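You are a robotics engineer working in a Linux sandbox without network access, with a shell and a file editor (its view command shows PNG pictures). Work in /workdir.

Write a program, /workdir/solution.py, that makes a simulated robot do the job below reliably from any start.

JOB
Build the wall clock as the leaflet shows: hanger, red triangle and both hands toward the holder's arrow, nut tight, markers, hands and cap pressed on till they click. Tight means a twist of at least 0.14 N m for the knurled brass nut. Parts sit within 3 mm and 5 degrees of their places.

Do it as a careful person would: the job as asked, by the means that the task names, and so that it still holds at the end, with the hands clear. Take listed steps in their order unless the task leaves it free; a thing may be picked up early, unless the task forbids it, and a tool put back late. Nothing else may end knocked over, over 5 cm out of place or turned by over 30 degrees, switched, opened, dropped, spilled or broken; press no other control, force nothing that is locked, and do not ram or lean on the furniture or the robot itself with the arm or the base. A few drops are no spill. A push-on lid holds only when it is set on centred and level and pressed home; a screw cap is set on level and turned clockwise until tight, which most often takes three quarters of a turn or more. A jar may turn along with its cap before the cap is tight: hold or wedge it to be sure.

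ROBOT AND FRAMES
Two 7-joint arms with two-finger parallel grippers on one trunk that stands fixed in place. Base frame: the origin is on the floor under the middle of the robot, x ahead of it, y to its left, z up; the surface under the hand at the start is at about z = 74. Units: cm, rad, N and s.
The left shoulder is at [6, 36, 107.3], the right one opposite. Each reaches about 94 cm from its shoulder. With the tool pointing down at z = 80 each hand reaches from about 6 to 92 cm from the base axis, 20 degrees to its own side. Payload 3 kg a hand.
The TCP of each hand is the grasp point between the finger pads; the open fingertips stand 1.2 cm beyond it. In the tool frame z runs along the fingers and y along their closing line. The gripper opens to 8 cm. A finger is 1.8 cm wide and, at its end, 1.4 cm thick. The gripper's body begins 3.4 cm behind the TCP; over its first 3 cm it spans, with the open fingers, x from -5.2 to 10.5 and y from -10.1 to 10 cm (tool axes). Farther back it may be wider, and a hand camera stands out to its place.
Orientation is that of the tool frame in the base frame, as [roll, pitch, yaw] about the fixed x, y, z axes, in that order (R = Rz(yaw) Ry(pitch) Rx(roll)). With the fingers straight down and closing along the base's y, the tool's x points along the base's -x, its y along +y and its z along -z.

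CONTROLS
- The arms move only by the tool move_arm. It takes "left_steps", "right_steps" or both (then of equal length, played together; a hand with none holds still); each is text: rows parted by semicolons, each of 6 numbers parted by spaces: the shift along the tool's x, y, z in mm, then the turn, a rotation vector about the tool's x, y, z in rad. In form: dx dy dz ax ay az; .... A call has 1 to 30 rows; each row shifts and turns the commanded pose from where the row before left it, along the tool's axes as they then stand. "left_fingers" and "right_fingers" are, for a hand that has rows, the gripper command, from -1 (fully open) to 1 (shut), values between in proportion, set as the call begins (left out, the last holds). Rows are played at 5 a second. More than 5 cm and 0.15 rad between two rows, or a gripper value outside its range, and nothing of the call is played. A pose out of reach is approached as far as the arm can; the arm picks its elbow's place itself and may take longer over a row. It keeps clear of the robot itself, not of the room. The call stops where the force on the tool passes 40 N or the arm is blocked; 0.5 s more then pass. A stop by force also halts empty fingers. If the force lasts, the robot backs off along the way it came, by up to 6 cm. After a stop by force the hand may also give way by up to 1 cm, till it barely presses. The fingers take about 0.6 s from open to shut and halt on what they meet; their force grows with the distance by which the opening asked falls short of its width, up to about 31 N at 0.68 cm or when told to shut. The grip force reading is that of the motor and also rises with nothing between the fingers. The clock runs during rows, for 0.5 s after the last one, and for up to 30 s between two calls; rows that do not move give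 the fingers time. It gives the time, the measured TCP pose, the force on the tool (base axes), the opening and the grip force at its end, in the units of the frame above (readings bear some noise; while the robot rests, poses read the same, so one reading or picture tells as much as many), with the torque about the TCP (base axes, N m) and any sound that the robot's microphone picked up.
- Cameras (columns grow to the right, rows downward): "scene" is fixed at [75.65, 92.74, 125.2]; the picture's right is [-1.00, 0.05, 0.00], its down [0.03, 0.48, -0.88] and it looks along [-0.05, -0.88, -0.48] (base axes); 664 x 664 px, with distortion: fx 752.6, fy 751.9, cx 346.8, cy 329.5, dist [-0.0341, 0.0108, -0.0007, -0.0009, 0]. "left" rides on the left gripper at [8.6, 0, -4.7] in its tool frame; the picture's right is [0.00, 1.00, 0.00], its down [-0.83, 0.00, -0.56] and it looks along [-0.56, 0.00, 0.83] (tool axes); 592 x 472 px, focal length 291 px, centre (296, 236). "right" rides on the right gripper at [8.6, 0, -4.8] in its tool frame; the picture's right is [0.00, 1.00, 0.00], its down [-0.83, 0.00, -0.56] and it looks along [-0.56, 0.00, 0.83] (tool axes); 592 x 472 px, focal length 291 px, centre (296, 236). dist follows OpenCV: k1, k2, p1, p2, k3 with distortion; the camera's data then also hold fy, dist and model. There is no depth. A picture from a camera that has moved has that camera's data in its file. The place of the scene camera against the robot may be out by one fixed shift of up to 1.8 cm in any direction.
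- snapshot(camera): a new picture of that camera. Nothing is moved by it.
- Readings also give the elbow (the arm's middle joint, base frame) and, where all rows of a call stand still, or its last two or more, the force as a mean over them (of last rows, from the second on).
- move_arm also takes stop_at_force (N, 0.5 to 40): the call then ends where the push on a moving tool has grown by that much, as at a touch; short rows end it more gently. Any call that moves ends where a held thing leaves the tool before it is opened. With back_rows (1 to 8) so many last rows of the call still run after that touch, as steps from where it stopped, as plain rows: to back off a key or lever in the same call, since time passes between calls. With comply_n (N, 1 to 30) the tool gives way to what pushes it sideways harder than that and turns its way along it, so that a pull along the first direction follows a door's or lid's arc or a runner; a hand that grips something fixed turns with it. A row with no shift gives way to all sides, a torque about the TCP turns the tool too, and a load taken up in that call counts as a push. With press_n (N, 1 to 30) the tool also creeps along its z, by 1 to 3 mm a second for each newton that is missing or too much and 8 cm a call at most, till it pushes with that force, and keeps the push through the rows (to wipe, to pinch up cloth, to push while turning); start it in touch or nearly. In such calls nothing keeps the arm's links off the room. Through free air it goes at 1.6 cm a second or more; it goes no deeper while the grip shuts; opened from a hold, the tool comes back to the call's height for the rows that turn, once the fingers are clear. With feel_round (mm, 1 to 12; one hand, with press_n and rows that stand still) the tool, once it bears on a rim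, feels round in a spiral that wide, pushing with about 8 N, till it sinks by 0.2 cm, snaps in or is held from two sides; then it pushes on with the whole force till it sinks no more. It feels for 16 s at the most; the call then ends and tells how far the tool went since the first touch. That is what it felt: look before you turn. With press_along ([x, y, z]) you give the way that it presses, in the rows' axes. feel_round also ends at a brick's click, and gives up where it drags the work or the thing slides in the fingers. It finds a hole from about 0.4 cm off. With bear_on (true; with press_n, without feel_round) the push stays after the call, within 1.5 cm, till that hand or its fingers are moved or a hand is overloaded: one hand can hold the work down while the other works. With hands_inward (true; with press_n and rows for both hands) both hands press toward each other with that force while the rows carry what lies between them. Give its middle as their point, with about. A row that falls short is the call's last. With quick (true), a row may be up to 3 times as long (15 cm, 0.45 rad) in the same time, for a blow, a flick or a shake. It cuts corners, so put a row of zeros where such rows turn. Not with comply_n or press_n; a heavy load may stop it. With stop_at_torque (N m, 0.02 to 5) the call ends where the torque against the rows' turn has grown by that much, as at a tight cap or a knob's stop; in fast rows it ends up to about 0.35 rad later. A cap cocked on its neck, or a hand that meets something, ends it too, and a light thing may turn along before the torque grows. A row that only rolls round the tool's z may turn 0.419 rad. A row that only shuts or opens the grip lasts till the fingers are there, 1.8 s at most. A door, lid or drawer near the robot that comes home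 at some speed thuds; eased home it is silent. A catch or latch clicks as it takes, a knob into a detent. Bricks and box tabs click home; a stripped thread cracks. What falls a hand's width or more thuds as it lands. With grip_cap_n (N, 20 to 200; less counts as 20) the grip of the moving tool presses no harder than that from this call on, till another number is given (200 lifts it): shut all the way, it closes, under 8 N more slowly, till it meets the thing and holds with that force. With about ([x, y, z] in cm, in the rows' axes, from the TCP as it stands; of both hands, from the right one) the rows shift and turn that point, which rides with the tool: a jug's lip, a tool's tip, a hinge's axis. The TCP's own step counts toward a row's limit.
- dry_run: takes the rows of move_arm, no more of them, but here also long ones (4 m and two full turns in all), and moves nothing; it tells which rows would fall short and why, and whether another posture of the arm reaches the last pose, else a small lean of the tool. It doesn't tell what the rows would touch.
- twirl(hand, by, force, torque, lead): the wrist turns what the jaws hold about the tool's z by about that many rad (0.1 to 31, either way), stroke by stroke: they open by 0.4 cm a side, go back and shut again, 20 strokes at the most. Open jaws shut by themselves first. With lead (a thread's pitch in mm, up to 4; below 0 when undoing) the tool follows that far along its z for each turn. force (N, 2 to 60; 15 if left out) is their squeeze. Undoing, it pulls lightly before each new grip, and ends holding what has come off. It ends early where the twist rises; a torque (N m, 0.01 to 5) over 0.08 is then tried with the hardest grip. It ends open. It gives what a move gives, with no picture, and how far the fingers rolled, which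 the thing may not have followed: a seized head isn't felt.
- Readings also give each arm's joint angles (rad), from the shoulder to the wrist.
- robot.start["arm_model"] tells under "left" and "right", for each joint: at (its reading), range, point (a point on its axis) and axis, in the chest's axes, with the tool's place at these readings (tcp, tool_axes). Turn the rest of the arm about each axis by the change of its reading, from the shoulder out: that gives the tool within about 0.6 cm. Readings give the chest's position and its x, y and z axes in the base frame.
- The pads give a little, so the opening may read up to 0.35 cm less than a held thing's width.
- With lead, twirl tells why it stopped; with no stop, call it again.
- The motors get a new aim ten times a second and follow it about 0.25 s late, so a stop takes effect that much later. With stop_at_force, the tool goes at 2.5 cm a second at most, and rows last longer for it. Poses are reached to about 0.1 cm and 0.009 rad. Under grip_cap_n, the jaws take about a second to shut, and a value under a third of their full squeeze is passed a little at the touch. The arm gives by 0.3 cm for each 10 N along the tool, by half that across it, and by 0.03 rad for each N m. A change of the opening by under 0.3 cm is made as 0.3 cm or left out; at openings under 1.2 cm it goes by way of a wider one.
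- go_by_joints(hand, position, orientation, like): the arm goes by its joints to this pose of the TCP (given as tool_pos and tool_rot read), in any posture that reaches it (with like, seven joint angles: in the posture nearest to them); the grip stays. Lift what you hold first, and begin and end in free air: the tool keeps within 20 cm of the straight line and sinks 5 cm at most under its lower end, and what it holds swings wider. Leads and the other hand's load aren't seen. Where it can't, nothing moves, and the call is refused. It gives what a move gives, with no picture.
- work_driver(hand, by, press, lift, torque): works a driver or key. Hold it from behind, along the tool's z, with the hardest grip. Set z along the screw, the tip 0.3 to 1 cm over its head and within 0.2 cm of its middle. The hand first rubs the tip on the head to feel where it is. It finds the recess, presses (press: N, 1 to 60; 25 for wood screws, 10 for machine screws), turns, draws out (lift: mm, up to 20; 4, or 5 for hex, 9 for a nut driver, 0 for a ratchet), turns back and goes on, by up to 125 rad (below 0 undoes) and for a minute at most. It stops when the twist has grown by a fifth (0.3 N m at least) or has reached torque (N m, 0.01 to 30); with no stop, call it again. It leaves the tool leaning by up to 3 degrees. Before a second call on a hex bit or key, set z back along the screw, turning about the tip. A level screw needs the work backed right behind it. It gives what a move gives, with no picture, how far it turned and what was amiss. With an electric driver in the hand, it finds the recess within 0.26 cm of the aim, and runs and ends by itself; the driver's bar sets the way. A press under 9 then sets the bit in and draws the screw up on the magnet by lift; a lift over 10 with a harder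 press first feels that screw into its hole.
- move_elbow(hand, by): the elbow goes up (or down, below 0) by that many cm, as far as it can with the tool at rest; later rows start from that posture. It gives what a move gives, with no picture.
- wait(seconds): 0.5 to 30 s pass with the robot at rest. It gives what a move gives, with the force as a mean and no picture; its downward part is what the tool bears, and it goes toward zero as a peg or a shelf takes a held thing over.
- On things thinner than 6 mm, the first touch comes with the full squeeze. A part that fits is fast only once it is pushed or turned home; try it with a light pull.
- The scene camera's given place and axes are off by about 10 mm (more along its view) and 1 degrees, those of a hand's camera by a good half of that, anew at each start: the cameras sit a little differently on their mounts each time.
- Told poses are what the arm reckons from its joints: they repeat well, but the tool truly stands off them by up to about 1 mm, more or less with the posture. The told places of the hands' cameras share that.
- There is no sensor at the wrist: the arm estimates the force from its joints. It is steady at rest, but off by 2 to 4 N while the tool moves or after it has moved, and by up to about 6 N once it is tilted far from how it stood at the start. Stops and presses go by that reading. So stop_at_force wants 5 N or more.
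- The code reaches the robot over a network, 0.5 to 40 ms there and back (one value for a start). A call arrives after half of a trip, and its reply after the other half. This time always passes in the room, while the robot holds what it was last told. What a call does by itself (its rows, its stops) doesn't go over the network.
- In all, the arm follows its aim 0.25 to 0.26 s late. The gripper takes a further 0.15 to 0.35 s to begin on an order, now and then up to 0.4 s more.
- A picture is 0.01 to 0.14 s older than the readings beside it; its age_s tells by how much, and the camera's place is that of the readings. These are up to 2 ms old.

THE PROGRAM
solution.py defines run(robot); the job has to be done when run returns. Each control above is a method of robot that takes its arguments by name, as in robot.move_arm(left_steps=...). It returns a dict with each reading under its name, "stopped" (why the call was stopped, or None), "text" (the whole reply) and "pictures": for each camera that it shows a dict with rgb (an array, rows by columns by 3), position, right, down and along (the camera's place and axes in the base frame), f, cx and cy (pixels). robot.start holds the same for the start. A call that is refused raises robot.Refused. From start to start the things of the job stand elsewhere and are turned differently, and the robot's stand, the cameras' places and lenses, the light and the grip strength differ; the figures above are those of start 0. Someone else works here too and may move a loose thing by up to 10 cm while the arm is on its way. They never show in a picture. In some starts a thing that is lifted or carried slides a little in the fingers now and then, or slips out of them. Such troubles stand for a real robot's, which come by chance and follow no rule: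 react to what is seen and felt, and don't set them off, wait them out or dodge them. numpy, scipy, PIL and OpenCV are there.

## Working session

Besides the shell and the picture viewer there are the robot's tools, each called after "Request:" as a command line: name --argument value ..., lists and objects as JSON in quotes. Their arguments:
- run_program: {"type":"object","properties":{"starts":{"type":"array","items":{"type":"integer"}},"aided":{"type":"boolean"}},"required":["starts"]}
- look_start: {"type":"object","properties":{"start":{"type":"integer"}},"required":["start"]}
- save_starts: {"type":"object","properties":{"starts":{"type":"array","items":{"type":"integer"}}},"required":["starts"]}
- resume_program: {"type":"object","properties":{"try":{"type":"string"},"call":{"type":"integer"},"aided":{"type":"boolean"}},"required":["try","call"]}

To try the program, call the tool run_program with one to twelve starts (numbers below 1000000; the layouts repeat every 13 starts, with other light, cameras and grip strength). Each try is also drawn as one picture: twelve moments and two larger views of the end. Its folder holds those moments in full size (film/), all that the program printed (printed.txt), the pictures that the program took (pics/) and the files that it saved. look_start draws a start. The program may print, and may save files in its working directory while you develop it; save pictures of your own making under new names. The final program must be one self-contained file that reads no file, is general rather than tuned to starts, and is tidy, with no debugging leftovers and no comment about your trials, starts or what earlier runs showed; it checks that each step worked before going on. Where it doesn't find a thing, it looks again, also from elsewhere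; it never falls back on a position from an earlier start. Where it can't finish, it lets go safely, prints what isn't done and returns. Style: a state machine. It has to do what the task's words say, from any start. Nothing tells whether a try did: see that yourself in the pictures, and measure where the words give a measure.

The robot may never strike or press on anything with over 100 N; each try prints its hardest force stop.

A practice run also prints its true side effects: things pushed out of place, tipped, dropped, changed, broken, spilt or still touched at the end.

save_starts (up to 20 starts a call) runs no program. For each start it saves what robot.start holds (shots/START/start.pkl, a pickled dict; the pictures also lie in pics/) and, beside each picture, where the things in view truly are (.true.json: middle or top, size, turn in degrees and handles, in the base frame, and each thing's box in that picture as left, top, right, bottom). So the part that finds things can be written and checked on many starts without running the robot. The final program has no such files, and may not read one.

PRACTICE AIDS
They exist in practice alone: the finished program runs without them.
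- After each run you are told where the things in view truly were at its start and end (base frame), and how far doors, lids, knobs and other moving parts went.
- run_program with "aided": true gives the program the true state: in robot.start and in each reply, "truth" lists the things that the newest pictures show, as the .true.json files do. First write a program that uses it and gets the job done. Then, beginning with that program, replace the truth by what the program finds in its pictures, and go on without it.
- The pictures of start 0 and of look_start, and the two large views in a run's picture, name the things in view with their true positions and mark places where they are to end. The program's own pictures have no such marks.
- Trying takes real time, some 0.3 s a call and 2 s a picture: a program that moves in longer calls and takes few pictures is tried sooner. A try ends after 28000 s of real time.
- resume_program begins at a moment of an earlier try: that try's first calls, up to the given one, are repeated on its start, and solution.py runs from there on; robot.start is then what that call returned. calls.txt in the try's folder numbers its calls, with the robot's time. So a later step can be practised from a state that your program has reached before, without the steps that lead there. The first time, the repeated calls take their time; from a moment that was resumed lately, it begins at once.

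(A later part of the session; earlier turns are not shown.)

```bash
cd /workdir && sed -n 1,340p src/p8*.py
```

```text
# -------------------------------------------------------------------------- the state machine

# Views of the holder for calibration: azimuth from the arm's own, distance, lean, roll, aside.
CALIBRATION_VIEWS = {
    "left": [(-0.3, 22, 0.35, 0.3, 0), (0, 24, 0.8, 0, -0.2), (0, 20, 0.4, 0, 0), (0, 28, 0.1, 0, 0),
             (0.8, 22, 0.3, 0, 0), (1.6, 22, 0.5, 0, 0), (1.6, 25, 0.1, -0.2, 0), (2.4, 24, 0, 0.2, 0),
             (3.14, 22, -0.2, 0, 0), (3.14, 28, 0, 0, 0)],
    "right": [(0.3, 22, 0.45, -0.3, 0), (0, 24, 0.8, 0, -0.2), (0, 20, 0.4, 0, 0), (0, 28, 0.4, 0, 0),
              (-0.8, 22, 0.4, 0.2, 0), (-1.6, 25, 0.1, 0.3, 0), (-2.4, 26, -0.2, 0.2, 0),
              (-3.14, 25, -0.35, 0, 0), (-3.14, 28, -0.2, 0, 0)]}
OVERVIEWS = {"left": [(64, 34), (70, 46), (70, 22)], "right": [(66, -10), (68, -24), (62, 2)]}
RASTER = [np.array([x, y, 0.0]) for y in (4, -18, 26, -40, 48) for x in (62, 82)]
# Offsets toward the hand's camera and across; a slide along its line of sight is hard to see.
PECKS = [(0, 0), (0, 0), (0.13, 0), (-0.13, 0), (0.26, 0), (-0.26, 0), (0, 0.1), (0, -0.1), (0.39, 0), (-0.39, 0)]
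POCKET_PECKS = [(0, 0), (0, 0), *circle(0.09, count=4)[:, :2], *circle(0.17, count=6)[:, :2]]
NUT_STROKE, FREE_THREAD = 4.3, 28.0
NUT_FLATS = 1.99                          # the opening reads less where the pads lie flat on the nut
PATIENCE = 24                             # troubles that one step may have


class State(Enum):
    """Each state is the method of Job with that name; it returns the state that follows."""
    CALIBRATE = "calibrate"
    SURVEY = "survey"
    FIND_PART = "find_part"
    PICK_PART = "pick_part"
    CARRY_PART = "carry_part"
    FIT_PART = "fit_part"
    CHECK_PART = "check_part"
    CHECK_MOVEMENT = "check_movement"
    LAY_DOWN = "lay_down"
    DRAG_PART = "drag_part"
    TIP_PART = "tip_part"
    PRESS_MARKERS = "press_markers"
    LIFT_DIAL = "lift_dial"
    SEAT_DIAL = "seat_dial"
    PUT_BACK_DIAL = "put_back_dial"
    CHECK_DIAL = "check_dial"
    TURN_DIAL = "turn_dial"
    RUN_DOWN_NUT = "run_down_nut"
    TIGHTEN_NUT = "tighten_nut"
    INSPECT = "inspect"
    RECOVER = "recover"
    NEXT_STEP = "next_step"
    DONE = "done"


@dataclass
class Step:
    """A step of the leaflet, the state that takes it up, and what is known while it lasts."""
    name: str
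    state: State
    part: Part = None
    troubles: int = 0
    hints: tuple = ()                     # where its part was last seen, the latest first
    spots: tuple = ()                     # where its part was gone for so far
    tried: tuple = ()                     # the hand's poses in the grasps so far
    askew: np.ndarray = None              # the part's pose where it sits badly on its seat
    misfits: int = 0                      # how often it did so since it last lay on the table
    holes: list = None                    # that the part may go to
    hole: int = None                      # that it is going to
    azimuth: float = 0.0                  # of the hand that sets it on
    clicked: bool = False

    def attempts(self, pose):
        return sum(gap(spot, pose) < 1.2 for spot in self.spots)


def put(part, **known):
    return [Step(part.name, State.FIND_PART, part, **known) for _ in part.holes]


def put_nut(**known):
    return [*put(NUT, **known), Step("running the nut down", State.RUN_DOWN_NUT),
            Step("aligning the dial", State.CHECK_DIAL)]


def leaflet():
    return [Step("finding the holder", State.CALIBRATE), Step("finding the parts", State.SURVEY),
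            *put(MOVEMENT), *put(SPACER), Step("dial", State.LIFT_DIAL),
            *put(WASHER), *put_nut(), Step("tightening the nut", State.TIGHTEN_NUT),
            *put(GOLD), Step("pressing the gold markers", State.PRESS_MARKERS),
            *put(WHITE), Step("pressing the white markers", State.PRESS_MARKERS),
            *put(HOUR), *put(MINUTE), *put(CAP), Step("last inspection", State.INSPECT)]


class Job:
    def __init__(self, robot):
        self.link = Link(robot)
        self.arms = self.left, self.right = Arm(self.link, "left"), Arm(self.link, "right")
        self.left.other, self.right.other = self.right, self.left
        self.bench = Bench()
        self.steps = leaflet()
        self.stale = True                 # the stock has to be looked at anew
        self.grasp = self.shove = None    # the latest that were planned
        self.hold = None                  # of the part in a hand
        self.cradle = self.first_cradle = None        # while the dial is carried, and as it was lifted
        self.unpressed = []               # (marker, hole) of those that have not clicked yet
        self.nut_turned = 0.0
        self.faults = []                  # what can't be mended

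    @property
    def step(self):
        return self.steps[0]

    def run(self, state=State.CALIBRATE):
        troubles = (Trouble, self.link.robot.Refused, ValueError, cv2.error)      # the last two from a useless picture
        while state is not State.DONE:
            try:
                state = getattr(self, state.value)()
            except troubles as trouble:
                print(f"{self.step.name}: {trouble}")
                self.step.troubles += 1
                state = State.RECOVER if self.step.troubles <= PATIENCE + 3 else State.DONE
        for arm in self.arms:
            with suppress(*troubles):
                arm.withdraw()
                arm.park()
        undone = self.faults + [step.name for step in self.steps]
        print("not done: " + ", ".join(undone) if undone else "the clock is built")

    def next_step(self):
        self.steps.pop(0)
        return self.step.state if self.steps else State.DONE

    def again(self):
        return self.step.state if self.step.troubles <= PATIENCE else State.DONE

    def recover(self):
        """Gets the hands safe after trouble, and decides where to go on."""
        step, hold = self.step, self.hold
        self.stale = True
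        if self.cradle is not None:
            return State.SEAT_DIAL if step.troubles % 3 and step.troubles <= PATIENCE else State.PUT_BACK_DIAL
        if hold is not None and hold.firm:
            hold.arm.rise(1.5)
            return State.CARRY_PART if step.troubles % 3 and step.troubles <= PATIENCE else State.LAY_DOWN
        if hold is not None:
            step.hints, self.hold = (hold.pose, *step.hints[:1]), None
            if step.holes and step.troubles <= PATIENCE and gap(hold.pose, self.bench.seat(step.part, step.hole)) < 1.5:
                hold.arm.rise(4)
                return State.CHECK_MOVEMENT if step.part is MOVEMENT else State.CHECK_PART
        for arm in self.arms:
            with suppress(Trouble):
                arm.withdraw()
        return self.again()

    # ------------------------------------------------------------------------------- looking

    def overviews(self, arm):
        """Views from high above the table, each from another place."""
        for x, y in OVERVIEWS[arm.side]:
            arm.alone().travel(arm.viewpoint((x, y, 0), 44, 0), opening=8)
            yield arm.look()

    def search(self, arm, finder, top):
        """Looks for a thing with a top of that height till finder(view, near, radius) sees it."""
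        sightings = (finder(view, view.middle(top), 30) for view in self.overviews(arm))
        return next((pose for pose in sightings if pose is not None), None)

    def views_of(self, arm, place, distance, slant=None):
        """A view of a place from above, and one at a slant, along an azimuth or against it."""
        room, outward = self.bench.room(), arm.outward(place)
        turn = 0.9 * arm.sign + (0 if slant is None else wrap(slant - outward - 0.9 * arm.sign, np.pi))
        for azimuth, lean in ((outward, 0.6), (outward + turn, 0.0)):
            pose = arm.viewpoint(place, distance, azimuth, lean)
            pose = pose if arm.reaches(pose) else arm.viewpoint(place, distance, azimuth + np.pi * arm.sign, lean)
            arm.alone().travel(moved(pose, up=max(0, room.headroom(hand_balls(pose, 8), 2))), opening=8, leeway=7)
            yield arm.look()

    def calibrate(self):
        """Finds the holder with each arm, and from it how the arm's camera sits."""
        for arm in self.arms:
            holder = self.search(arm, find_holder, HOLDER_TOP)
            if holder is None:
                raise Trouble("the holder is not in sight")
            mount, holder[2], views = np.r_[0, 0, holder[2] - HOLDER_TOP, 0, 0, 0], HOLDER_TOP, []
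            for k, (azimuth, distance, *slant) in enumerate(CALIBRATION_VIEWS[arm.side]):
                arm.travel(arm.viewpoint(holder, distance, arm.outward(holder) + azimuth, *slant),
                           opening=(8, 5.5, 3, 1.5)[k % 4], rest=4)
                views.append(arm.look())
            mount, holder, support = calibrate(views, holder, mount + arm.mount)
            if support < 0.7:
                raise Trouble(f"the {arm.side} camera could not be calibrated")
            if arm is self.left:
                self.bench.holder = level((*holder[:2], HOLDER_TOP), holder[5])
            arm.mount, arm.shift = mount, arm.shift + (self.bench.holder - holder)[:3]
        return State.NEXT_STEP

    def survey(self):
        for tray in (BOARD, BLOCK):
            if tray not in self.bench.trays:
                self.survey_trays(tray)
        return State.NEXT_STEP

    def survey_dial(self):
        dial, bench = self.search(self.left, find_dial, DIAL_STAND), self.bench
        if dial is None:
            raise Trouble("the dial is not in sight on its stand")
        bench.stand = dial if bench.dial is None else moved(bench.stand, (dial - bench.dial)[:3])
        bench.dial = dial

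    def survey_movement(self):
        self.survey_dial()
        self.bench.stock[MOVEMENT] = []
        pose = self.search(self.left, find_movement, 0)
        pose = None if pose is None else self.examine(self.left, MOVEMENT, pose)
        self.bench.stock[MOVEMENT] = [] if pose is None else [pose]

    def survey_trays(self, wanted):
        for view in self.overviews(self.right):
            if wanted in [tray for tray in (BOARD, BLOCK) if self.bench.take_stock(view, tray)]:
                return
        raise Trouble(f"the {wanted.name} is not in sight")

    def sightings(self, part, spots, looks):
        """The poses of what looks like a loose part round some spots."""
        for spot in (np.r_[spot[:2], 0] for spot in spots):
            arm = min(self.arms, key=lambda arm: gap(arm.shoulder, spot))
            for view in islice(self.views_of(arm, spot - 3 * heading(arm.outward(spot)), 26), looks):
                poses = (self.examine(arm, part, place) for place in self.bench.suspects(view, part, spot)[:3])
                yield from (pose for pose in poses if pose is not None)

    def search_stray(self, part):
        """Looks where a part was last seen, then all over.  What could not be had before comes last."""
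        step, doubtful = self.step, []
        trays = [pose for tray, pose in self.bench.trays.items() if tray is part.tray]
        for spots, looks, trust in ((step.hints[:1], 2, 0), (step.hints[1:], 1, 5), (trays + RASTER, 1, np.inf)):
            for pose in self.sightings(part, spots, looks):
                if step.attempts(pose) < 2:
                    return pose
                doubtful.append(pose)
            if doubtful and min(map(step.attempts, doubtful)) < trust:
                return min(doubtful, key=step.attempts)
        step.troubles += 5
        raise Trouble(f"the {part.name} is nowhere in sight")

    def examine(self, arm, part, place):
        """The pose of a loose part near a place, if a close look shows one."""
        across = bearing(thing_axes(place)[:, 0]) + np.pi / 2 if part.pointer else None
        views = list(self.views_of(arm, place, 14 + 1.5 * part.extent, across))
        room, best, merit = self.bench.room(), None, 0.0
        for pose, score in self.bench.strays(views, part, place, 1.5, fine=True)[:4]:
            pose = face_hanger(views, pose) if part is MOVEMENT else pose
            if pose is not None and score > 0.25:
                pose, support = measure(views, part, pose)
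                score, hover = scan(views, part, [pose], 0)[1], room.hover(part, pose)
                worth = support + score + 0.5 * points_so(views, part, pose) - np.clip(2 * abs(hover) - 0.5, 0, 0.6)
                slim = np.sin(tilt_of(pose)) * (part is WASHER)       # edge on, it fits any straight edge
                if support > 0.6 + 0.2 * slim and score > 0.3 and worth > merit:
                    best, merit = moved(pose, up=-hover * (abs(hover) < 0.35)), worth + 0.08
        return best

    # ---------------------------------------------------------------- the parts that are pinched

    def seats(self):
        return {hole: self.bench.seat(self.step.part, hole) for hole in self.step.holes}

    def find_part(self):
        step, part, bench = self.step, self.step.part, self.bench
        pose, step.askew = step.askew, None
        step.holes = [hole for hole in part.holes if hole not in bench.filled]
        if pose is None and (self.stale or part not in bench.stock):
            if part is MOVEMENT:
                self.survey_movement()
            else:
                self.survey_trays(part.tray)
            self.stale = False
        stuck = False
        if pose is None and len(bench.stock[part]) >= len(step.holes):
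            pose, step.holes = bench.stock[part][0], step.holes[:1]
        elif pose is None:
            pose = self.search_stray(part)
            stuck = step.attempts(pose) % 4 == 3
            if part is NUT and step.hints and thing_axes(pose)[:, 2] @ thing_axes(step.hints[0])[:, 2] < 0:
                pose = turned_over(part, pose)        # it looks alike both ways up
        step.hole, step.clicked = step.holes[0], False
        step.hints, step.spots = (pose, *step.hints[:1]), (*step.spots, pose)
        arms, room = self.arms if part is MOVEMENT else self.arms[::-1], bench.room(without=pose)
        self.shove = None if stuck else choose_shove(room, arms, part, pose)
        if self.shove is not None:
            return State.TIP_PART
        self.grasp = None if stuck else choose_grasp(room, arms, part, pose, self.seats(), step.tried)
        if self.grasp is None:
            return State.DRAG_PART
        step.tried += (self.grasp.hand,)
        return State.PICK_PART

    def drag_part(self):
        """Draws a part into the open under a fingertip."""
        step, pose = self.step, self.step.hints[0]
        arm, hand, shift = choose_drag(self.bench.room(without=pose), self.arms, step.part, pose)
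        arm.travel(moved(hand, up=1.5), opening=0, grip_cap_n=SOFT_GRIP)
        arm.graze(hand[2], 0.5)
        arm.nudge(0.12)
        return self.stroke(arm, shift)

    def tip_part(self):
        """Tips a clock hand that stands on edge onto its underside."""
        arm, hand, shift = self.shove
        arm.travel(moved(hand, up=1.5), opening=0, grip_cap_n=SOFT_GRIP)
        arm.approach(hand)
        return self.stroke(arm, shift)

    def stroke(self, arm, shift):
        """Ends a drag or a shove, after which the part has to be found anew."""
        step, pose = self.step, self.step.hints[0]
        self.link.follow({arm: [moved(arm.pose, shift)]}, step=0.25, stop_at_force=15)
        arm.rise(4)
        arm.open(2)
        step.hints, step.troubles, self.stale = (moved(pose, shift), pose), step.troubles + 1, True
        return self.again()

    def pick_part(self):
        grasp, part, arm = self.grasp, self.step.part, self.grasp.hold.arm
        arm.alone().travel(moved(grasp.hand, grasp.way, up=3), opening=grasp.opening)
        views, spread = [arm.look()], (0.2, 0.2, 0.03, 0, 0, 0.1 * bool(part.blade))
        pose, support = fit(views, part.shape, grasp.pose, spread)
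        if support < 0.7:
            pose, score = scan(views, part, [grasp.pose], 1.0)
            if score < 0.2 or gap(pose, grasp.pose) > 0.7:
                raise Trouble(f"the {part.name} is no longer where it was")
        arm.go(moved(grasp.hand, grasp.way + (pose - grasp.pose)[:3]), step=1.5, rest=2)
        views.append(arm.look())
        pose, support = fit(views, part.shape, pose, spread)
        if support < 0.5:
            raise Trouble(f"the {part.name} is no longer where it was")
        hand = moved(grasp.hand, (pose - grasp.pose)[:3])
        arm.approach(moved(hand, up=0.4 * grasp.grazing))
        if grasp.grazing and arm.graze(hand[2], 0.4 * part.flat) and not part.flat:
            arm.nudge(-0.1)
        arm.grip(opening=grasp.hold.width - 0.38 if part is SPACER else 0)      # rubber has to stay round
        self.hold = Hold(arm, part, grasp.hold.width, arm.pose, pose)
        self.bench.stock[part] = [other for other in self.bench.stock[part] if other is not grasp.pose]
        self.hold.check()
        arm.go(moved(arm.pose, grasp.way), step=1)
        self.hold.check()
        return State.CARRY_PART if self.step.misfits < 2 else State.LAY_DOWN

    def aim(self, height, aside=(0, 0)):
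```

```bash
cd /workdir && sed -n 341,700p src/p8*.py; cat src/p3*.py
```

```text
        """The hand's pose that holds the part at a height above its seat."""
        seat = self.bench.seat(self.step.part, self.step.hole)
        if self.step.part.body:                   # it may have caught by its corners
            seat[5] += (0, -0.015, 0.015)[self.step.troubles % 3]
        hand = self.hold.hand_for(moved(seat, up=height), self.step.azimuth)
        return moved(hand, rotation(0, 0, hand[3]) @ (*aside, 0))

    def take_aim(self, height, aside=(0, 0)):
        """Measures the held part and its seat in one picture, and lines them up."""
        hold, lean = self.hold, self.hold.lean
        view = hold.arm.look()
        hold.look(view)
        self.bench.sight(view)
        if abs(hold.lean - lean) > 0.2:
            raise Trouble(f"the {hold.part.name} has turned in the fingers")
        hold.arm.go(self.aim(height, aside), step=0.8, rest=2)

    def above_seat(self):
        self.hold.check()
        return self.hold.pose[2] - self.bench.seat(self.step.part, self.step.hole)[2]

    def carry_part(self):
        step, hold, room = self.step, self.hold, self.bench.room()
        for hole, hand in islice(placements(room, hold, self.seats()), 6):
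            if hold.arm.could_go(moved(hand, up=4), hand):
                step.hole, step.azimuth = hole, hand[3]
                hold.arm.go(*low_route(room, hold, self.aim(step.part.entry + 2)), step=2.5, rest=2)
                for height in (0.5, 0.25):
                    self.take_aim(step.part.entry + height)
                return State.FIT_PART
        return State.LAY_DOWN

    def fit_part(self):
        """Lowers the part.  Where it catches, one with a bore feels round; another is tried beside the spot."""
        step, part, hold, arm = self.step, self.step.part, self.hold, self.hold.arm
        idle, self.link.sounds = arm.load, ""
        goal, enough = part.sink
        bored = not (part.pin or part.body)
        for k, aside in enumerate(PECKS[:4] if bored else POCKET_PECKS if part.body else PECKS):
            if k and bored:
                arm.feel(0.25, 8)
            elif k:
                hold.sag(np.clip(self.above_seat() - part.entry, 0, 0.5))
                arm.rise(0.4)
                self.take_aim(self.above_seat() - 0.1, aside)
            if self.above_seat() >= enough:
                arm.sink(self.above_seat() - goal)
            if self.above_seat() < max(enough, goal + 0.2):
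                break
        else:
            raise Trouble(f"the {part.name} does not go on")
        if part.clicks and not arm.press(idle, 26, self.has_turned) and self.has_turned():
            arm.ease(idle)
            raise Trouble(f"the {part.name} has turned in the fingers")
        step.clicked = self.link.clicked()
        arm.ease(idle)
        hold.release()
        self.hold = None
        arm.rise(part.entry + 2.5)
        return State.CHECK_MOVEMENT if part is MOVEMENT else State.CHECK_PART

    def has_turned(self):
        """Whether a held clock hand points beside the arrow.  Once it has clicked, that can't be mended."""
        hold = self.hold
        if not hold.part.pointer:
            return False
        hold.look(hold.arm.look())
        return abs(wrap(hold.pose[5] - self.bench.seat(hold.part)[5])) > 0.04

    def check_part(self):
        step, part, bench, arm = self.step, self.step.part, self.bench, self.grasp.hold.arm
        view = arm.look()
        bench.sight(view)
        pose = find_on_seat([view], part, bench.seat(part, step.hole))
        if pose is None:
            views = list(self.views_of(arm, bench.seat(part, step.hole), 17))
            bench.sight(views[0])
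            pose = find_on_seat(views, part, bench.seat(part, step.hole), anyhow=True)
        seat = bench.seat(part, step.hole)
        if pose is None:
            step.hints = (seat, *step.hints[:1])
            raise Trouble(f"the {part.name} is not on its seat")
        if not step.clicked and (part.clicks or pose[2] - seat[2] > part.resting + 0.45 or tilt_of(pose) > 0.2):
            step.askew, step.misfits = pose, step.misfits + 1
            raise Trouble(f"the {part.name} is not down on its seat")
        if part.blade and abs(wrap(pose[5] - bench.holder[5])) > np.radians(5):
            self.faults.append(f"the {part.name} toward the arrow: it has clicked on askew")
        if bench.dial_on:
            bench.fitted.append((part, step.hole))
        if part.pin and not step.clicked:
            self.unpressed.append((part, step.hole))
        return State.NEXT_STEP

    def check_movement(self):
        seat = self.bench.seat(MOVEMENT)
        views = list(self.views_of(self.grasp.hold.arm, seat, 21))
        pose, support = fit(views, IN_POCKET, seat, (0.3, 0.3, 0.3, 0.05, 0.05, 0.1), ROUGH)
        if support < 0.5 or gap(pose, seat) > 0.3 or pose[2] > seat[2] + 0.3 or tilt_of(pose) > 0.06:
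            self.step.hints = (seat, *self.step.hints[:1])
            raise Trouble("the movement is not down in its pocket")
        self.bench.movement = level((*pose[:2], POCKET_FLOOR), pose[5])
        return State.NEXT_STEP

    def lay_down(self):
        """Lays the held part on the table, to take it anew."""
        hold, room = self.hold, self.bench.room()
        hand = resting_place(room, hold, self.step.troubles)
        hold.arm.go(*low_route(room, hold, moved(hand, up=1.5)), step=2.5, rest=2)
        hold.arm.sink(1.55)
        self.step.hints = (hold.pose, *self.step.hints[:1])
        hold.release()
        self.hold = None
        hold.arm.rise(4)
        self.step.troubles, self.step.misfits = self.step.troubles + 1, 0
        return self.again()

    def press_markers(self):
        """Presses the markers home with a fingertip, each till it clicks."""
        arm, bench = self.left.alone(), self.bench
        arm.travel(arm.viewpoint(bench.dial, 20, arm.outward(bench.dial), 0.35), opening=0, grip_cap_n=FULL_GRIP)
        if not bench.sight(arm.look()):
            raise Trouble("the dial is not on its seat")
        while self.unpressed:
            part, hole = self.unpressed[0]
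            seat = bench.seat(part, hole)
            touch = hand_pose(seat[:3] + (part.height + tip_depth(0)) * UP, arm.outward(seat))
            arm.travel(moved(touch, up=1.2), above=9.3)
            idle, self.link.sounds = arm.load, ""
            arm.sink(1.9, 8)
            if abs(arm.pose[2] - touch[2]) > 0.45:
                bench.fitted.remove(self.unpressed.pop(0))
                self.step.troubles += 1
                self.steps.insert(0, Step(part.name, State.FIND_PART, part, hints=(seat,)))
                raise Trouble("it is not down in its hole")
            clicked = arm.press(idle, 28)
            arm.rise(1.5)
            if not clicked and self.step.troubles % 3 < 2:    # silent under three such pushes, it was home before
                raise Trouble("a marker did not click")
            self.step.troubles += not clicked
            self.unpressed.pop(0)
        return State.NEXT_STEP

    # ------------------------------------------------------------------------------ the dial

    def reach_under_rim(self, arm, cradle, slack, up=0.0):
        hand, bench = cradle.pose(arm, slack, up), self.bench
        arm.travel(moved(hand, up=5), above=9.5, opening=cradle.OPENINGS[arm.side])
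        if gap(sight_dial(arm, bench.dial), bench.dial) > 1.2:
            raise Trouble("the dial is no longer where it was")
        arm.approach(hand, 0.5)

    def lift_dial(self):
        left, right, bench = self.left, self.right, self.bench
        if bench.dial_on:
            return State.CHECK_DIAL
        self.survey_dial()
        left.go(left.viewpoint(moved(bench.dial, (-3, 0, 0)), 24, np.pi / 2))
        bench.dial = sight_dial(left, bench.dial)
        push, cradle = dial_grasp(self.arms, bench.dial, bench.dial_turn())
        self.reach_under_rim(right.alone(), cradle, 0 if push.any() else 2, -0.3)
        if push.any():
            toward = push / np.linalg.norm(push)
            start = left.wound(hand_pose(bench.dial[:3] - 11.5 * toward, bearing(toward)))
            left.travel(moved(start, up=4), above=9.5, opening=4)
            left.approach(start, 0.5)
            left.go(moved(start, push + 1.33 * toward), step=0.25)
            left.go(moved(start, push), step=1)
            bench.dial = moved(bench.dial, push)
        self.reach_under_rim(left, cradle, 2, -0.3)
        dial = cradle.look(bench.dial)
        cradle.middle, bench.dial = dial[:3], level(dial, dial[5])
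        self.cradle, self.first_cradle = cradle, copy(cradle)
        cradle.move(cradle.poses(up=-0.3), step=0.4)
        return State.SEAT_DIAL

    def shift_dial(self, shift, line, lean=Cradle.LEAN, **options):
        bench, cradle = self.bench, self.cradle
        bench.dial = level(bench.dial[:3] + shift, bench.dial[5] + line - cradle.line)
        cradle.sweep(cradle.middle + shift, line, lean, **options)

    def raise_dial(self):
        cradle = self.cradle
        self.shift_dial((DIAL_STAND + 3 - cradle.middle[2]) * UP, cradle.line, cradle.lean, step=0.5)

    def seat_dial(self):
        """Threads the dial onto the shaft, looking at it before each of the shaft's steps."""
        bench, cradle = self.bench, self.cradle
        self.raise_dial()
        if cradle.look(bench.dial)[2] < bench.dial[2] - 1:
            raise Trouble("the dial did not come up")
        self.shift_dial(np.r_[(bench.movement - bench.dial)[:2], 0], np.clip(cradle.line + bench.dial_turn(), *SEATED_LINES))
        for underside in (SHAFT_TIP + 0.8, SHAFT_TIP + 0.3, SHAFT_SLEEVE + 0.3, SHAFT_BRASS + 0.3, SHAFT_BRASS - 0.8):
            bench.dial = seen = cradle.look(bench.dial)
            cradle.seesaw += 0.6 * DIAL_RADIUS * thing_axes(seen)[:, 2] @ heading(cradle.line)
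            self.shift_dial(bench.movement[:3] + underside * UP - on(seen, -DIAL_THICK * UP),
                            np.clip(cradle.line + bench.dial_turn(), *SEATED_LINES), step=0.3, stop_at_force=14)
        if cradle.look(bench.dial)[2] > bench.dial[2] + 0.4:
            raise Trouble("the dial has caught on the shaft")
        bench.dial[2], bench.dial_on, self.cradle = DIAL_SEAT, True, None
        cradle.set_down(DIAL_SEAT)
        cradle.leave()
        return State.CHECK_DIAL

    def put_back_dial(self):
        cradle, first = self.cradle, self.first_cradle
        self.raise_dial()
        self.shift_dial(np.r_[(first.middle - cradle.middle)[:2], 0], first.line, first.lean)
        self.bench.dial[2], self.cradle = DIAL_STAND, None
        cradle.set_down(DIAL_STAND)
        cradle.leave()
        return self.again()

    def check_dial(self):
        arm, bench = self.left.alone(), self.bench
        arm.travel(arm.viewpoint(bench.dial, 20, arm.pose[3], 0.2))
        dial, support = fit([arm.look()], dial_shape(), bench.dial, (0.5, 0.5, 0.5, 0.05, 0.05, 0.2), (12,) + ROUGH)
        if support < 0.45 or dial[2] > DIAL_SEAT + 0.3 or gap(dial, bench.movement) > 0.4:
            raise Trouble("the dial is not down on the shaft")
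        bench.dial = level((*dial[:2], DIAL_SEAT), dial[5])
        return State.NEXT_STEP if abs(bench.dial_turn()) < 0.025 else State.TURN_DIAL

    def turn_dial(self):
        """Turns the dial on the shaft, stroke by stroke, till its triangle points at the arrow."""
        bench, cradle = self.bench, Cradle(self.arms, self.bench.dial, SEATED_LINES.mean(), touch=Cradle.RAMP)
        for arm in self.arms:
            self.reach_under_rim(arm, cradle, 1.5)
        for _ in range(22):
            bench.dial[5] = cradle.look(bench.dial)[5]
            turn = np.clip(bench.dial_turn(), -np.ptp(SEATED_LINES), np.ptp(SEATED_LINES))
            if abs(turn) < 0.014:
                cradle.leave()
                return State.CHECK_DIAL
            cradle.line = SEATED_LINES.mean() - turn / 2
            cradle.move(cradle.poses(1.2, 0.1), step=1)
            cradle.settle((0.1, 0), (0.1, 0.5))
            cradle.line += turn
            bench.dial[5] += turn
            cradle.settle((0.1, 0.5))
            cradle.set_down(DIAL_SEAT)
        raise Trouble("the dial does not turn")

    # -------------------------------------------------------------------------------- the nut

    def reach_for_nut(self):
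        """Brings the left hand over the nut; returns its pose round it, wound fully back."""
        arm, bench = self.left.alone(), self.bench
        azimuth = arm.outward(bench.dial) + 4.8
        arm.travel(hand_pose(bench.dial[:3] + 6.5 * UP, azimuth), opening=3.2)
        if not bench.sight(arm.look()):
            raise Trouble("the dial is not on its seat")
        return hand_pose(bench.dial[:3] + (0.4 + tip_depth(0)) * UP, azimuth)

    def take_nut(self, hand, force):
        arm = self.left
        arm.twist(arm.pose[3] - hand[3], 0.41)
        arm.approach(hand, 0.6)
        arm.grip(force)
        if not 1.7 < arm.opening < 2.4:
            raise Trouble("the nut is not between the fingers")

    def run_down_nut(self):
        """Spins the nut down the thread till about a turn is left."""
        arm, hand = self.left, self.reach_for_nut()
        while self.nut_turned < FREE_THREAD:
            self.take_nut(hand, SOFT_GRIP)
            arm.twist(NUT_STROKE, 0.3)
            arm.open(3.2)
            self.nut_turned += NUT_STROKE
        arm.rise(5)
        return State.NEXT_STEP

    def tighten_nut(self):
        """Turns the nut on till it has twice resisted hard enough to pry the jaws apart."""
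        arm, hand, pried = self.left, self.reach_for_nut(), 0
        for _ in range(8):
            if pried < 2:
                self.take_nut(hand, WRENCH_GRIP)
                pried += self.wrench(arm)
                arm.open(3.2)
        arm.rise(5)
        if not pried and self.step.troubles < PATIENCE:
            self.bench.fitted.remove((NUT, None))
            self.step.troubles, self.nut_turned = self.step.troubles + 6, 0.0
            self.steps[:0] = put_nut(askew=turned_over(NUT, self.bench.seat(NUT)))
            raise Trouble("it spins without taking the thread, so it is turned over")
        if pried < 2 or not self.bench.sight(arm.look()):
            raise Trouble("the nut does not come tight")
        if abs(wrap(self.bench.dial[5] - self.bench.holder[5] + POCKET_PLAY)) > 0.047:
            self.take_nut(hand - [0, 0, 0, 2.5, 0, 0], FULL_GRIP)
            arm.twist(-2.5, 0.2)
            self.steps.insert(0, Step("aligning the dial", State.CHECK_DIAL))
            self.steps[1].troubles += 3
            raise Trouble("it has turned along with the nut")
        return State.NEXT_STEP

    def wrench(self, arm):
        """One stroke.  To pry the jaws off the nut's flats takes more than 0.14 N m, even with a weak grip."""
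        least = arm.opening
        for _ in range(int(NUT_STROKE / 0.14)):
            arm.twist(0.14, 0.14)
            least = min(least, arm.opening)
            if least < NUT_FLATS and arm.opening > least + 0.05:
                return True
        return False

    def inspect(self):
        """Looks over the finished clock."""
        bench = self.bench
        views = list(self.views_of(self.arms[self.step.troubles % 2], bench.dial, 22))
        if not bench.sight(views[0]) or abs(wrap(bench.dial[5] - bench.holder[5])) > np.radians(5):
            raise Trouble("the dial does not point at the arrow")
        for part, hole in bench.fitted:
            if (part.pin or part is CAP) and find_on_seat(views, part, bench.seat(part, hole)) is None:
                raise Trouble(f"a {part.name} is not in its place")
        minute, support = fit(views, MINUTE.shape, bench.seat(MINUTE), (0.05, 0.05, 0.15, 0.02, 0.02, 0.1))
        if support < 0.35 or abs(wrap(minute[5] - bench.holder[5])) > np.radians(5):
            raise Trouble("the minute hand does not point at the arrow")
        return State.NEXT_STEP


def run(robot):
    Job(robot).run()
# ------------------------------------------------------------------------------------ the kit

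WARM, DARK = (0.7, 0.0, -0.7), (-0.58, -0.58, -0.58)      # how wood and rubber differ from the rest

HOLDER_SIZE, HOLDER_TOP = (23.54, 21.05), 0.87
HOLDER_FACE = rectangle(*HOLDER_SIZE)
HOLDER = Shape(WARM).polygon(HOLDER_FACE, 0, BRIM, count=25)
POCKET = np.array([-1.25, 0.0, 0.03])                     # in the holder's frame; x is the arrow
POCKET_WIDTH, POCKET_FLOOR, POCKET_WALL = 7.8, HOLDER_TOP + POCKET[2], 1.7
POCKET_PLAY = 0.033                                       # how far the movement can turn in it, either way
POSTS, POST_TOP = [POCKET + (x, y, 0) for x, y in rectangle(11.04, 11.04)], 3.25
CLAMPS, SCREWS = (2.35, 25.4), [POCKET + (0, y, 0) for y in (-11.7, 11.7)]
ARROW = np.array([[9.5, 0.5, 0], [9.5, -0.5, 0], [10.2, 0, 0]])

SHAFT_BRASS, SHAFT_SLEEVE, SHAFT_TIP = 4.2, 5.25, 6.7     # their tops, above the movement's foot
MOVEMENT_FACE, MOVEMENT_TOP = rectangle(5.57, 5.57), 1.92


def with_case(shape):
    return shape.polygon(MOVEMENT_FACE, MOVEMENT_TOP, BRIM, 16).polygon(MOVEMENT_FACE, 0.17, FOOT, 16)


def with_hanger(shape):
    corners = [(3.2, -0.9), (5.2, -0.9), (5.2, 0.9), (3.2, 0.9)]
    for start, end in zip(corners, corners[1:]):
        shape.line(start, end, 0.22, count=8)
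    return shape.ring(0.39, 0.22, centre=(4.31, 0), count=12)


def with_shaft(shape):
    shape.wall(0.26, 4.4, 5.2).wall(0.16, 5.5, 6.4).ring(0.11, SHAFT_TIP - 0.03, (30, 90), count=16)
    return shape.ring(0.26, SHAFT_SLEEVE, BRIM, count=12, crease=True)


CASE, HANGER = with_case(Shape()), with_hanger(Shape())
IN_POCKET = Shape().polygon(MOVEMENT_FACE, MOVEMENT_TOP, BRIM, 16).wall(0.395, 2.3, 4.1).wall(0.26, 4.4, 5.2)

DIAL_RADIUS, DIAL_THICK, STAND_RADIUS = 9.5, 1.0, 4.2
DIAL_STAND, DIAL_SEAT = 7.0, 4.3                          # its face, on the stand and in place
TRIANGLE = [(4.27, -1.22), (6.36, 0.0), (4.27, 1.22)]
HOLES = circle(7.8, count=12)                             # counter-clockwise from the triangle
GOLD_HOLES, WHITE_HOLES = (0, 3, 9, 6), (1, 2, 11, 4, 10, 8, 5, 7)        # the far ones first
PIN, PIN_RADIUS = 0.75, 0.24


def dial_shape(filled=(), bare=False):
    """The dial, with its face's middle as origin and markers standing in some holes."""
    shape = Shape().ring(DIAL_RADIUS, 0, BRIM, count=120).ring(DIAL_RADIUS, -DIAL_THICK, FOOT, count=120)
    for k, hole in enumerate(HOLES[:, :2]):
        gold = k in GOLD_HOLES
        if k in filled:
            shape.ring(0.75 if gold else 0.45, 1.08, (45, 90), hole, 12, crease=True)
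            shape.ring(0.95 if gold else 0.65, 0.88, TOP, hole, 12)
        else:
            shape.ring(1.17 if gold else 0.62, 0, TOP, hole, 16).ring(0.285, 0, TOP, hole, 10)
    return (shape.ring(0.43, 0, count=16) if bare else shape).polygon(TRIANGLE, 0, count=6)


@dataclass(eq=False)
class Tray:
    name: str
    size: tuple
    top: float
    bars: tuple = ()               # the middles of the tops of the bars that carry its flat parts


BAR = (0.8, 3.9)
BOARD = Tray("parts board", (25, 11), 0.8, bars=((-9, 2.75, 0.8), (-3, 2.75, 0.8)))
BLOCK = Tray("marker block", (25, 8.4), 1.4)
ON_SIDE, FLIPPED = np.pi / 2, np.pi - 1e-3


@dataclass(eq=False)
class Part:
    """A part that is pinched, with the middle of its underside as origin."""
    name: str
    colour: str
    radius: float                  # where it is pinched
    height: float
    shape: Shape
    seat: float                    # where it ends
    bite: float                    # how far below its top the fingertips reach
    sink: tuple                    # heights over its seat: to which it is lowered, and at which it is on
    tray: Tray = None
    slots: list = ()               # where it waits, in the tray's frame
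    rests: tuple = (0.0,)          # the tilts at which it may lie after a fall
    holes: tuple = (None,)         # of the dial, which take it; None is the middle
    pin: float = 0.0
    body: float = 0.0              # half the width of a case under the pinched part
    blade: float = 0.0             # how far a blade or hanger stands out along its x
    pointer: Shape = None          # a clock hand without its hub
    clicks: bool = False
    resting: float = 0.0           # how high over its seat it stays when it is only set on

    @property
    def entry(self):
        """The height over its seat at which it meets what takes it."""
        if self.body:
            return POCKET_WALL - POCKET_FLOOR
        return self.pin or POCKET_FLOOR + SHAFT_TIP - self.seat

    @property
    def flat(self):
        return self.height < 0.5

    @property
    def extent(self):
        return max(self.radius, self.blade)

    @property
    def hull(self):
        """Points on it, of which one is the lowest however it lies."""
        return np.vstack([self.shape.points, circle(self.radius), -self.pin * UP])

    @property
    def skin(self):
        """Points that show its colour from all sides."""
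        if self.body:
            return circle(0.75 * self.body, MOVEMENT_TOP, 8)
        spine = [(share * self.blade, 0, 0.12) for share in (0.35, 0.5, 0.65, 0.8) if self.blade]
        return np.vstack([circle(0.68 * self.radius, 0.6 * self.height, 8), *spine])


def marker(name, colour, radius, columns, holes, propped):
    shape = Shape(lid=radius).stud([(radius, 0), (radius, 0.8), (radius - 0.2, 1.0)], creases=True) \
        .wall(PIN_RADIUS, -0.55, -0.05, 4).ring(0.12, -0.72, (-90, -30), count=8)
    return Part(name, colour, radius, 1.0, shape, seat=4.36, bite=0.68, sink=(0.1, 0.4), tray=BLOCK,
                slots=[(-10.5 + 4.2 * k, y, 0) for k in columns for y in (-2.2, 2.2)],
                rests=(0.0, *propped, ON_SIDE, FLIPPED), holes=holes, pin=PIN)


def clock_hand(name, colour, bore, widths, length, slot, seat, on_at):
    corners = [(1.0, -widths[0]), (length - 0.78, -widths[1]), (length, 0), (length - 0.78, widths[1]), (1.0, widths[0])]
    shape, pointer = Shape().tube(0.7, 0.8, bore), Shape()
    for edges, (start, end, count) in product((shape, pointer), zip(corners, corners[1:], (14, 4, 4, 14))):
        edges.line(start, end, 0.15, BRIM, count).line(start, end, 0.08, FOOT, count)
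    return Part(name, colour, 0.7, 0.8, shape, seat, bite=0.6, sink=(0.0, on_at), tray=BOARD, slots=[slot],
                rests=(0.0, ON_SIDE, FLIPPED), blade=length, pointer=pointer, clicks=True)


MOVEMENT = Part("movement", "black", 0.395, SHAFT_BRASS, with_shaft(with_hanger(with_case(Shape()))),
                seat=POCKET_FLOOR, bite=0.95, sink=(-0.15, 0.35), rests=(0.0, 0.2, 0.45), body=2.8, blade=5.3)
SPACER = Part("red spacer", "red", 1.4, 0.4, Shape().tube(1.4, 0.4, 0.45),
              seat=2.9, bite=0.65, sink=(0.35, 1.0), tray=BOARD, slots=BOARD.bars[:1],
              rests=(0.0, 0.35, 0.7, 1.1, ON_SIDE))
WASHER = Part("washer", "steel", 1.05, 0.16, Shape().disc(1.05, 0.16).disc(0.455, 0.16),
              seat=4.3, bite=0.5, sink=(0.42, 0.55), tray=BOARD, slots=BOARD.bars[1:],
              rests=(0.0, 0.3, 0.6))
NUT = Part("nut", "brass", 1.1, 0.8, Shape().tube(1.11, 0.8, 0.435),
           seat=4.46, bite=0.6, sink=(0.3, 0.56), tray=BOARD, slots=[(3, 2.75, 0)], rests=(0.0, ON_SIDE), resting=0.4)
GOLD = marker("gold marker", "brass", 0.95, (0, 1), GOLD_HOLES, propped=[0.72])
WHITE = marker("white marker", "white", 0.65, (2, 3, 4, 5), WHITE_HOLES, propped=[0.96, 2.36])
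HOUR = clock_hand("hour hand", "orange", 0.273, (0.455, 0.38), 4.38, (-10, -2.75, 0), 5.4, 0.45)
MINUTE = clock_hand("minute hand", "white", 0.171, (0.35, 0.27), 6.38, (1, -2.75, 0), 6.25, 0.9)
CAP = Part("cap", "black", 0.65, 1.1, Shape().stud([(0.65, 0), (0.65, 0.8), (0.5, 0.99), (0.2, 1.09)]),
           seat=7.1, bite=0.85, sink=(0.0, 0.3), tray=BOARD, slots=[(9, 2.75, 0)],
           rests=(0.0, ON_SIDE, 2.25, 2.7, FLIPPED), clicks=True)
SMALL_PARTS = (SPACER, WASHER, NUT, GOLD, WHITE, HOUR, MINUTE, CAP)
```

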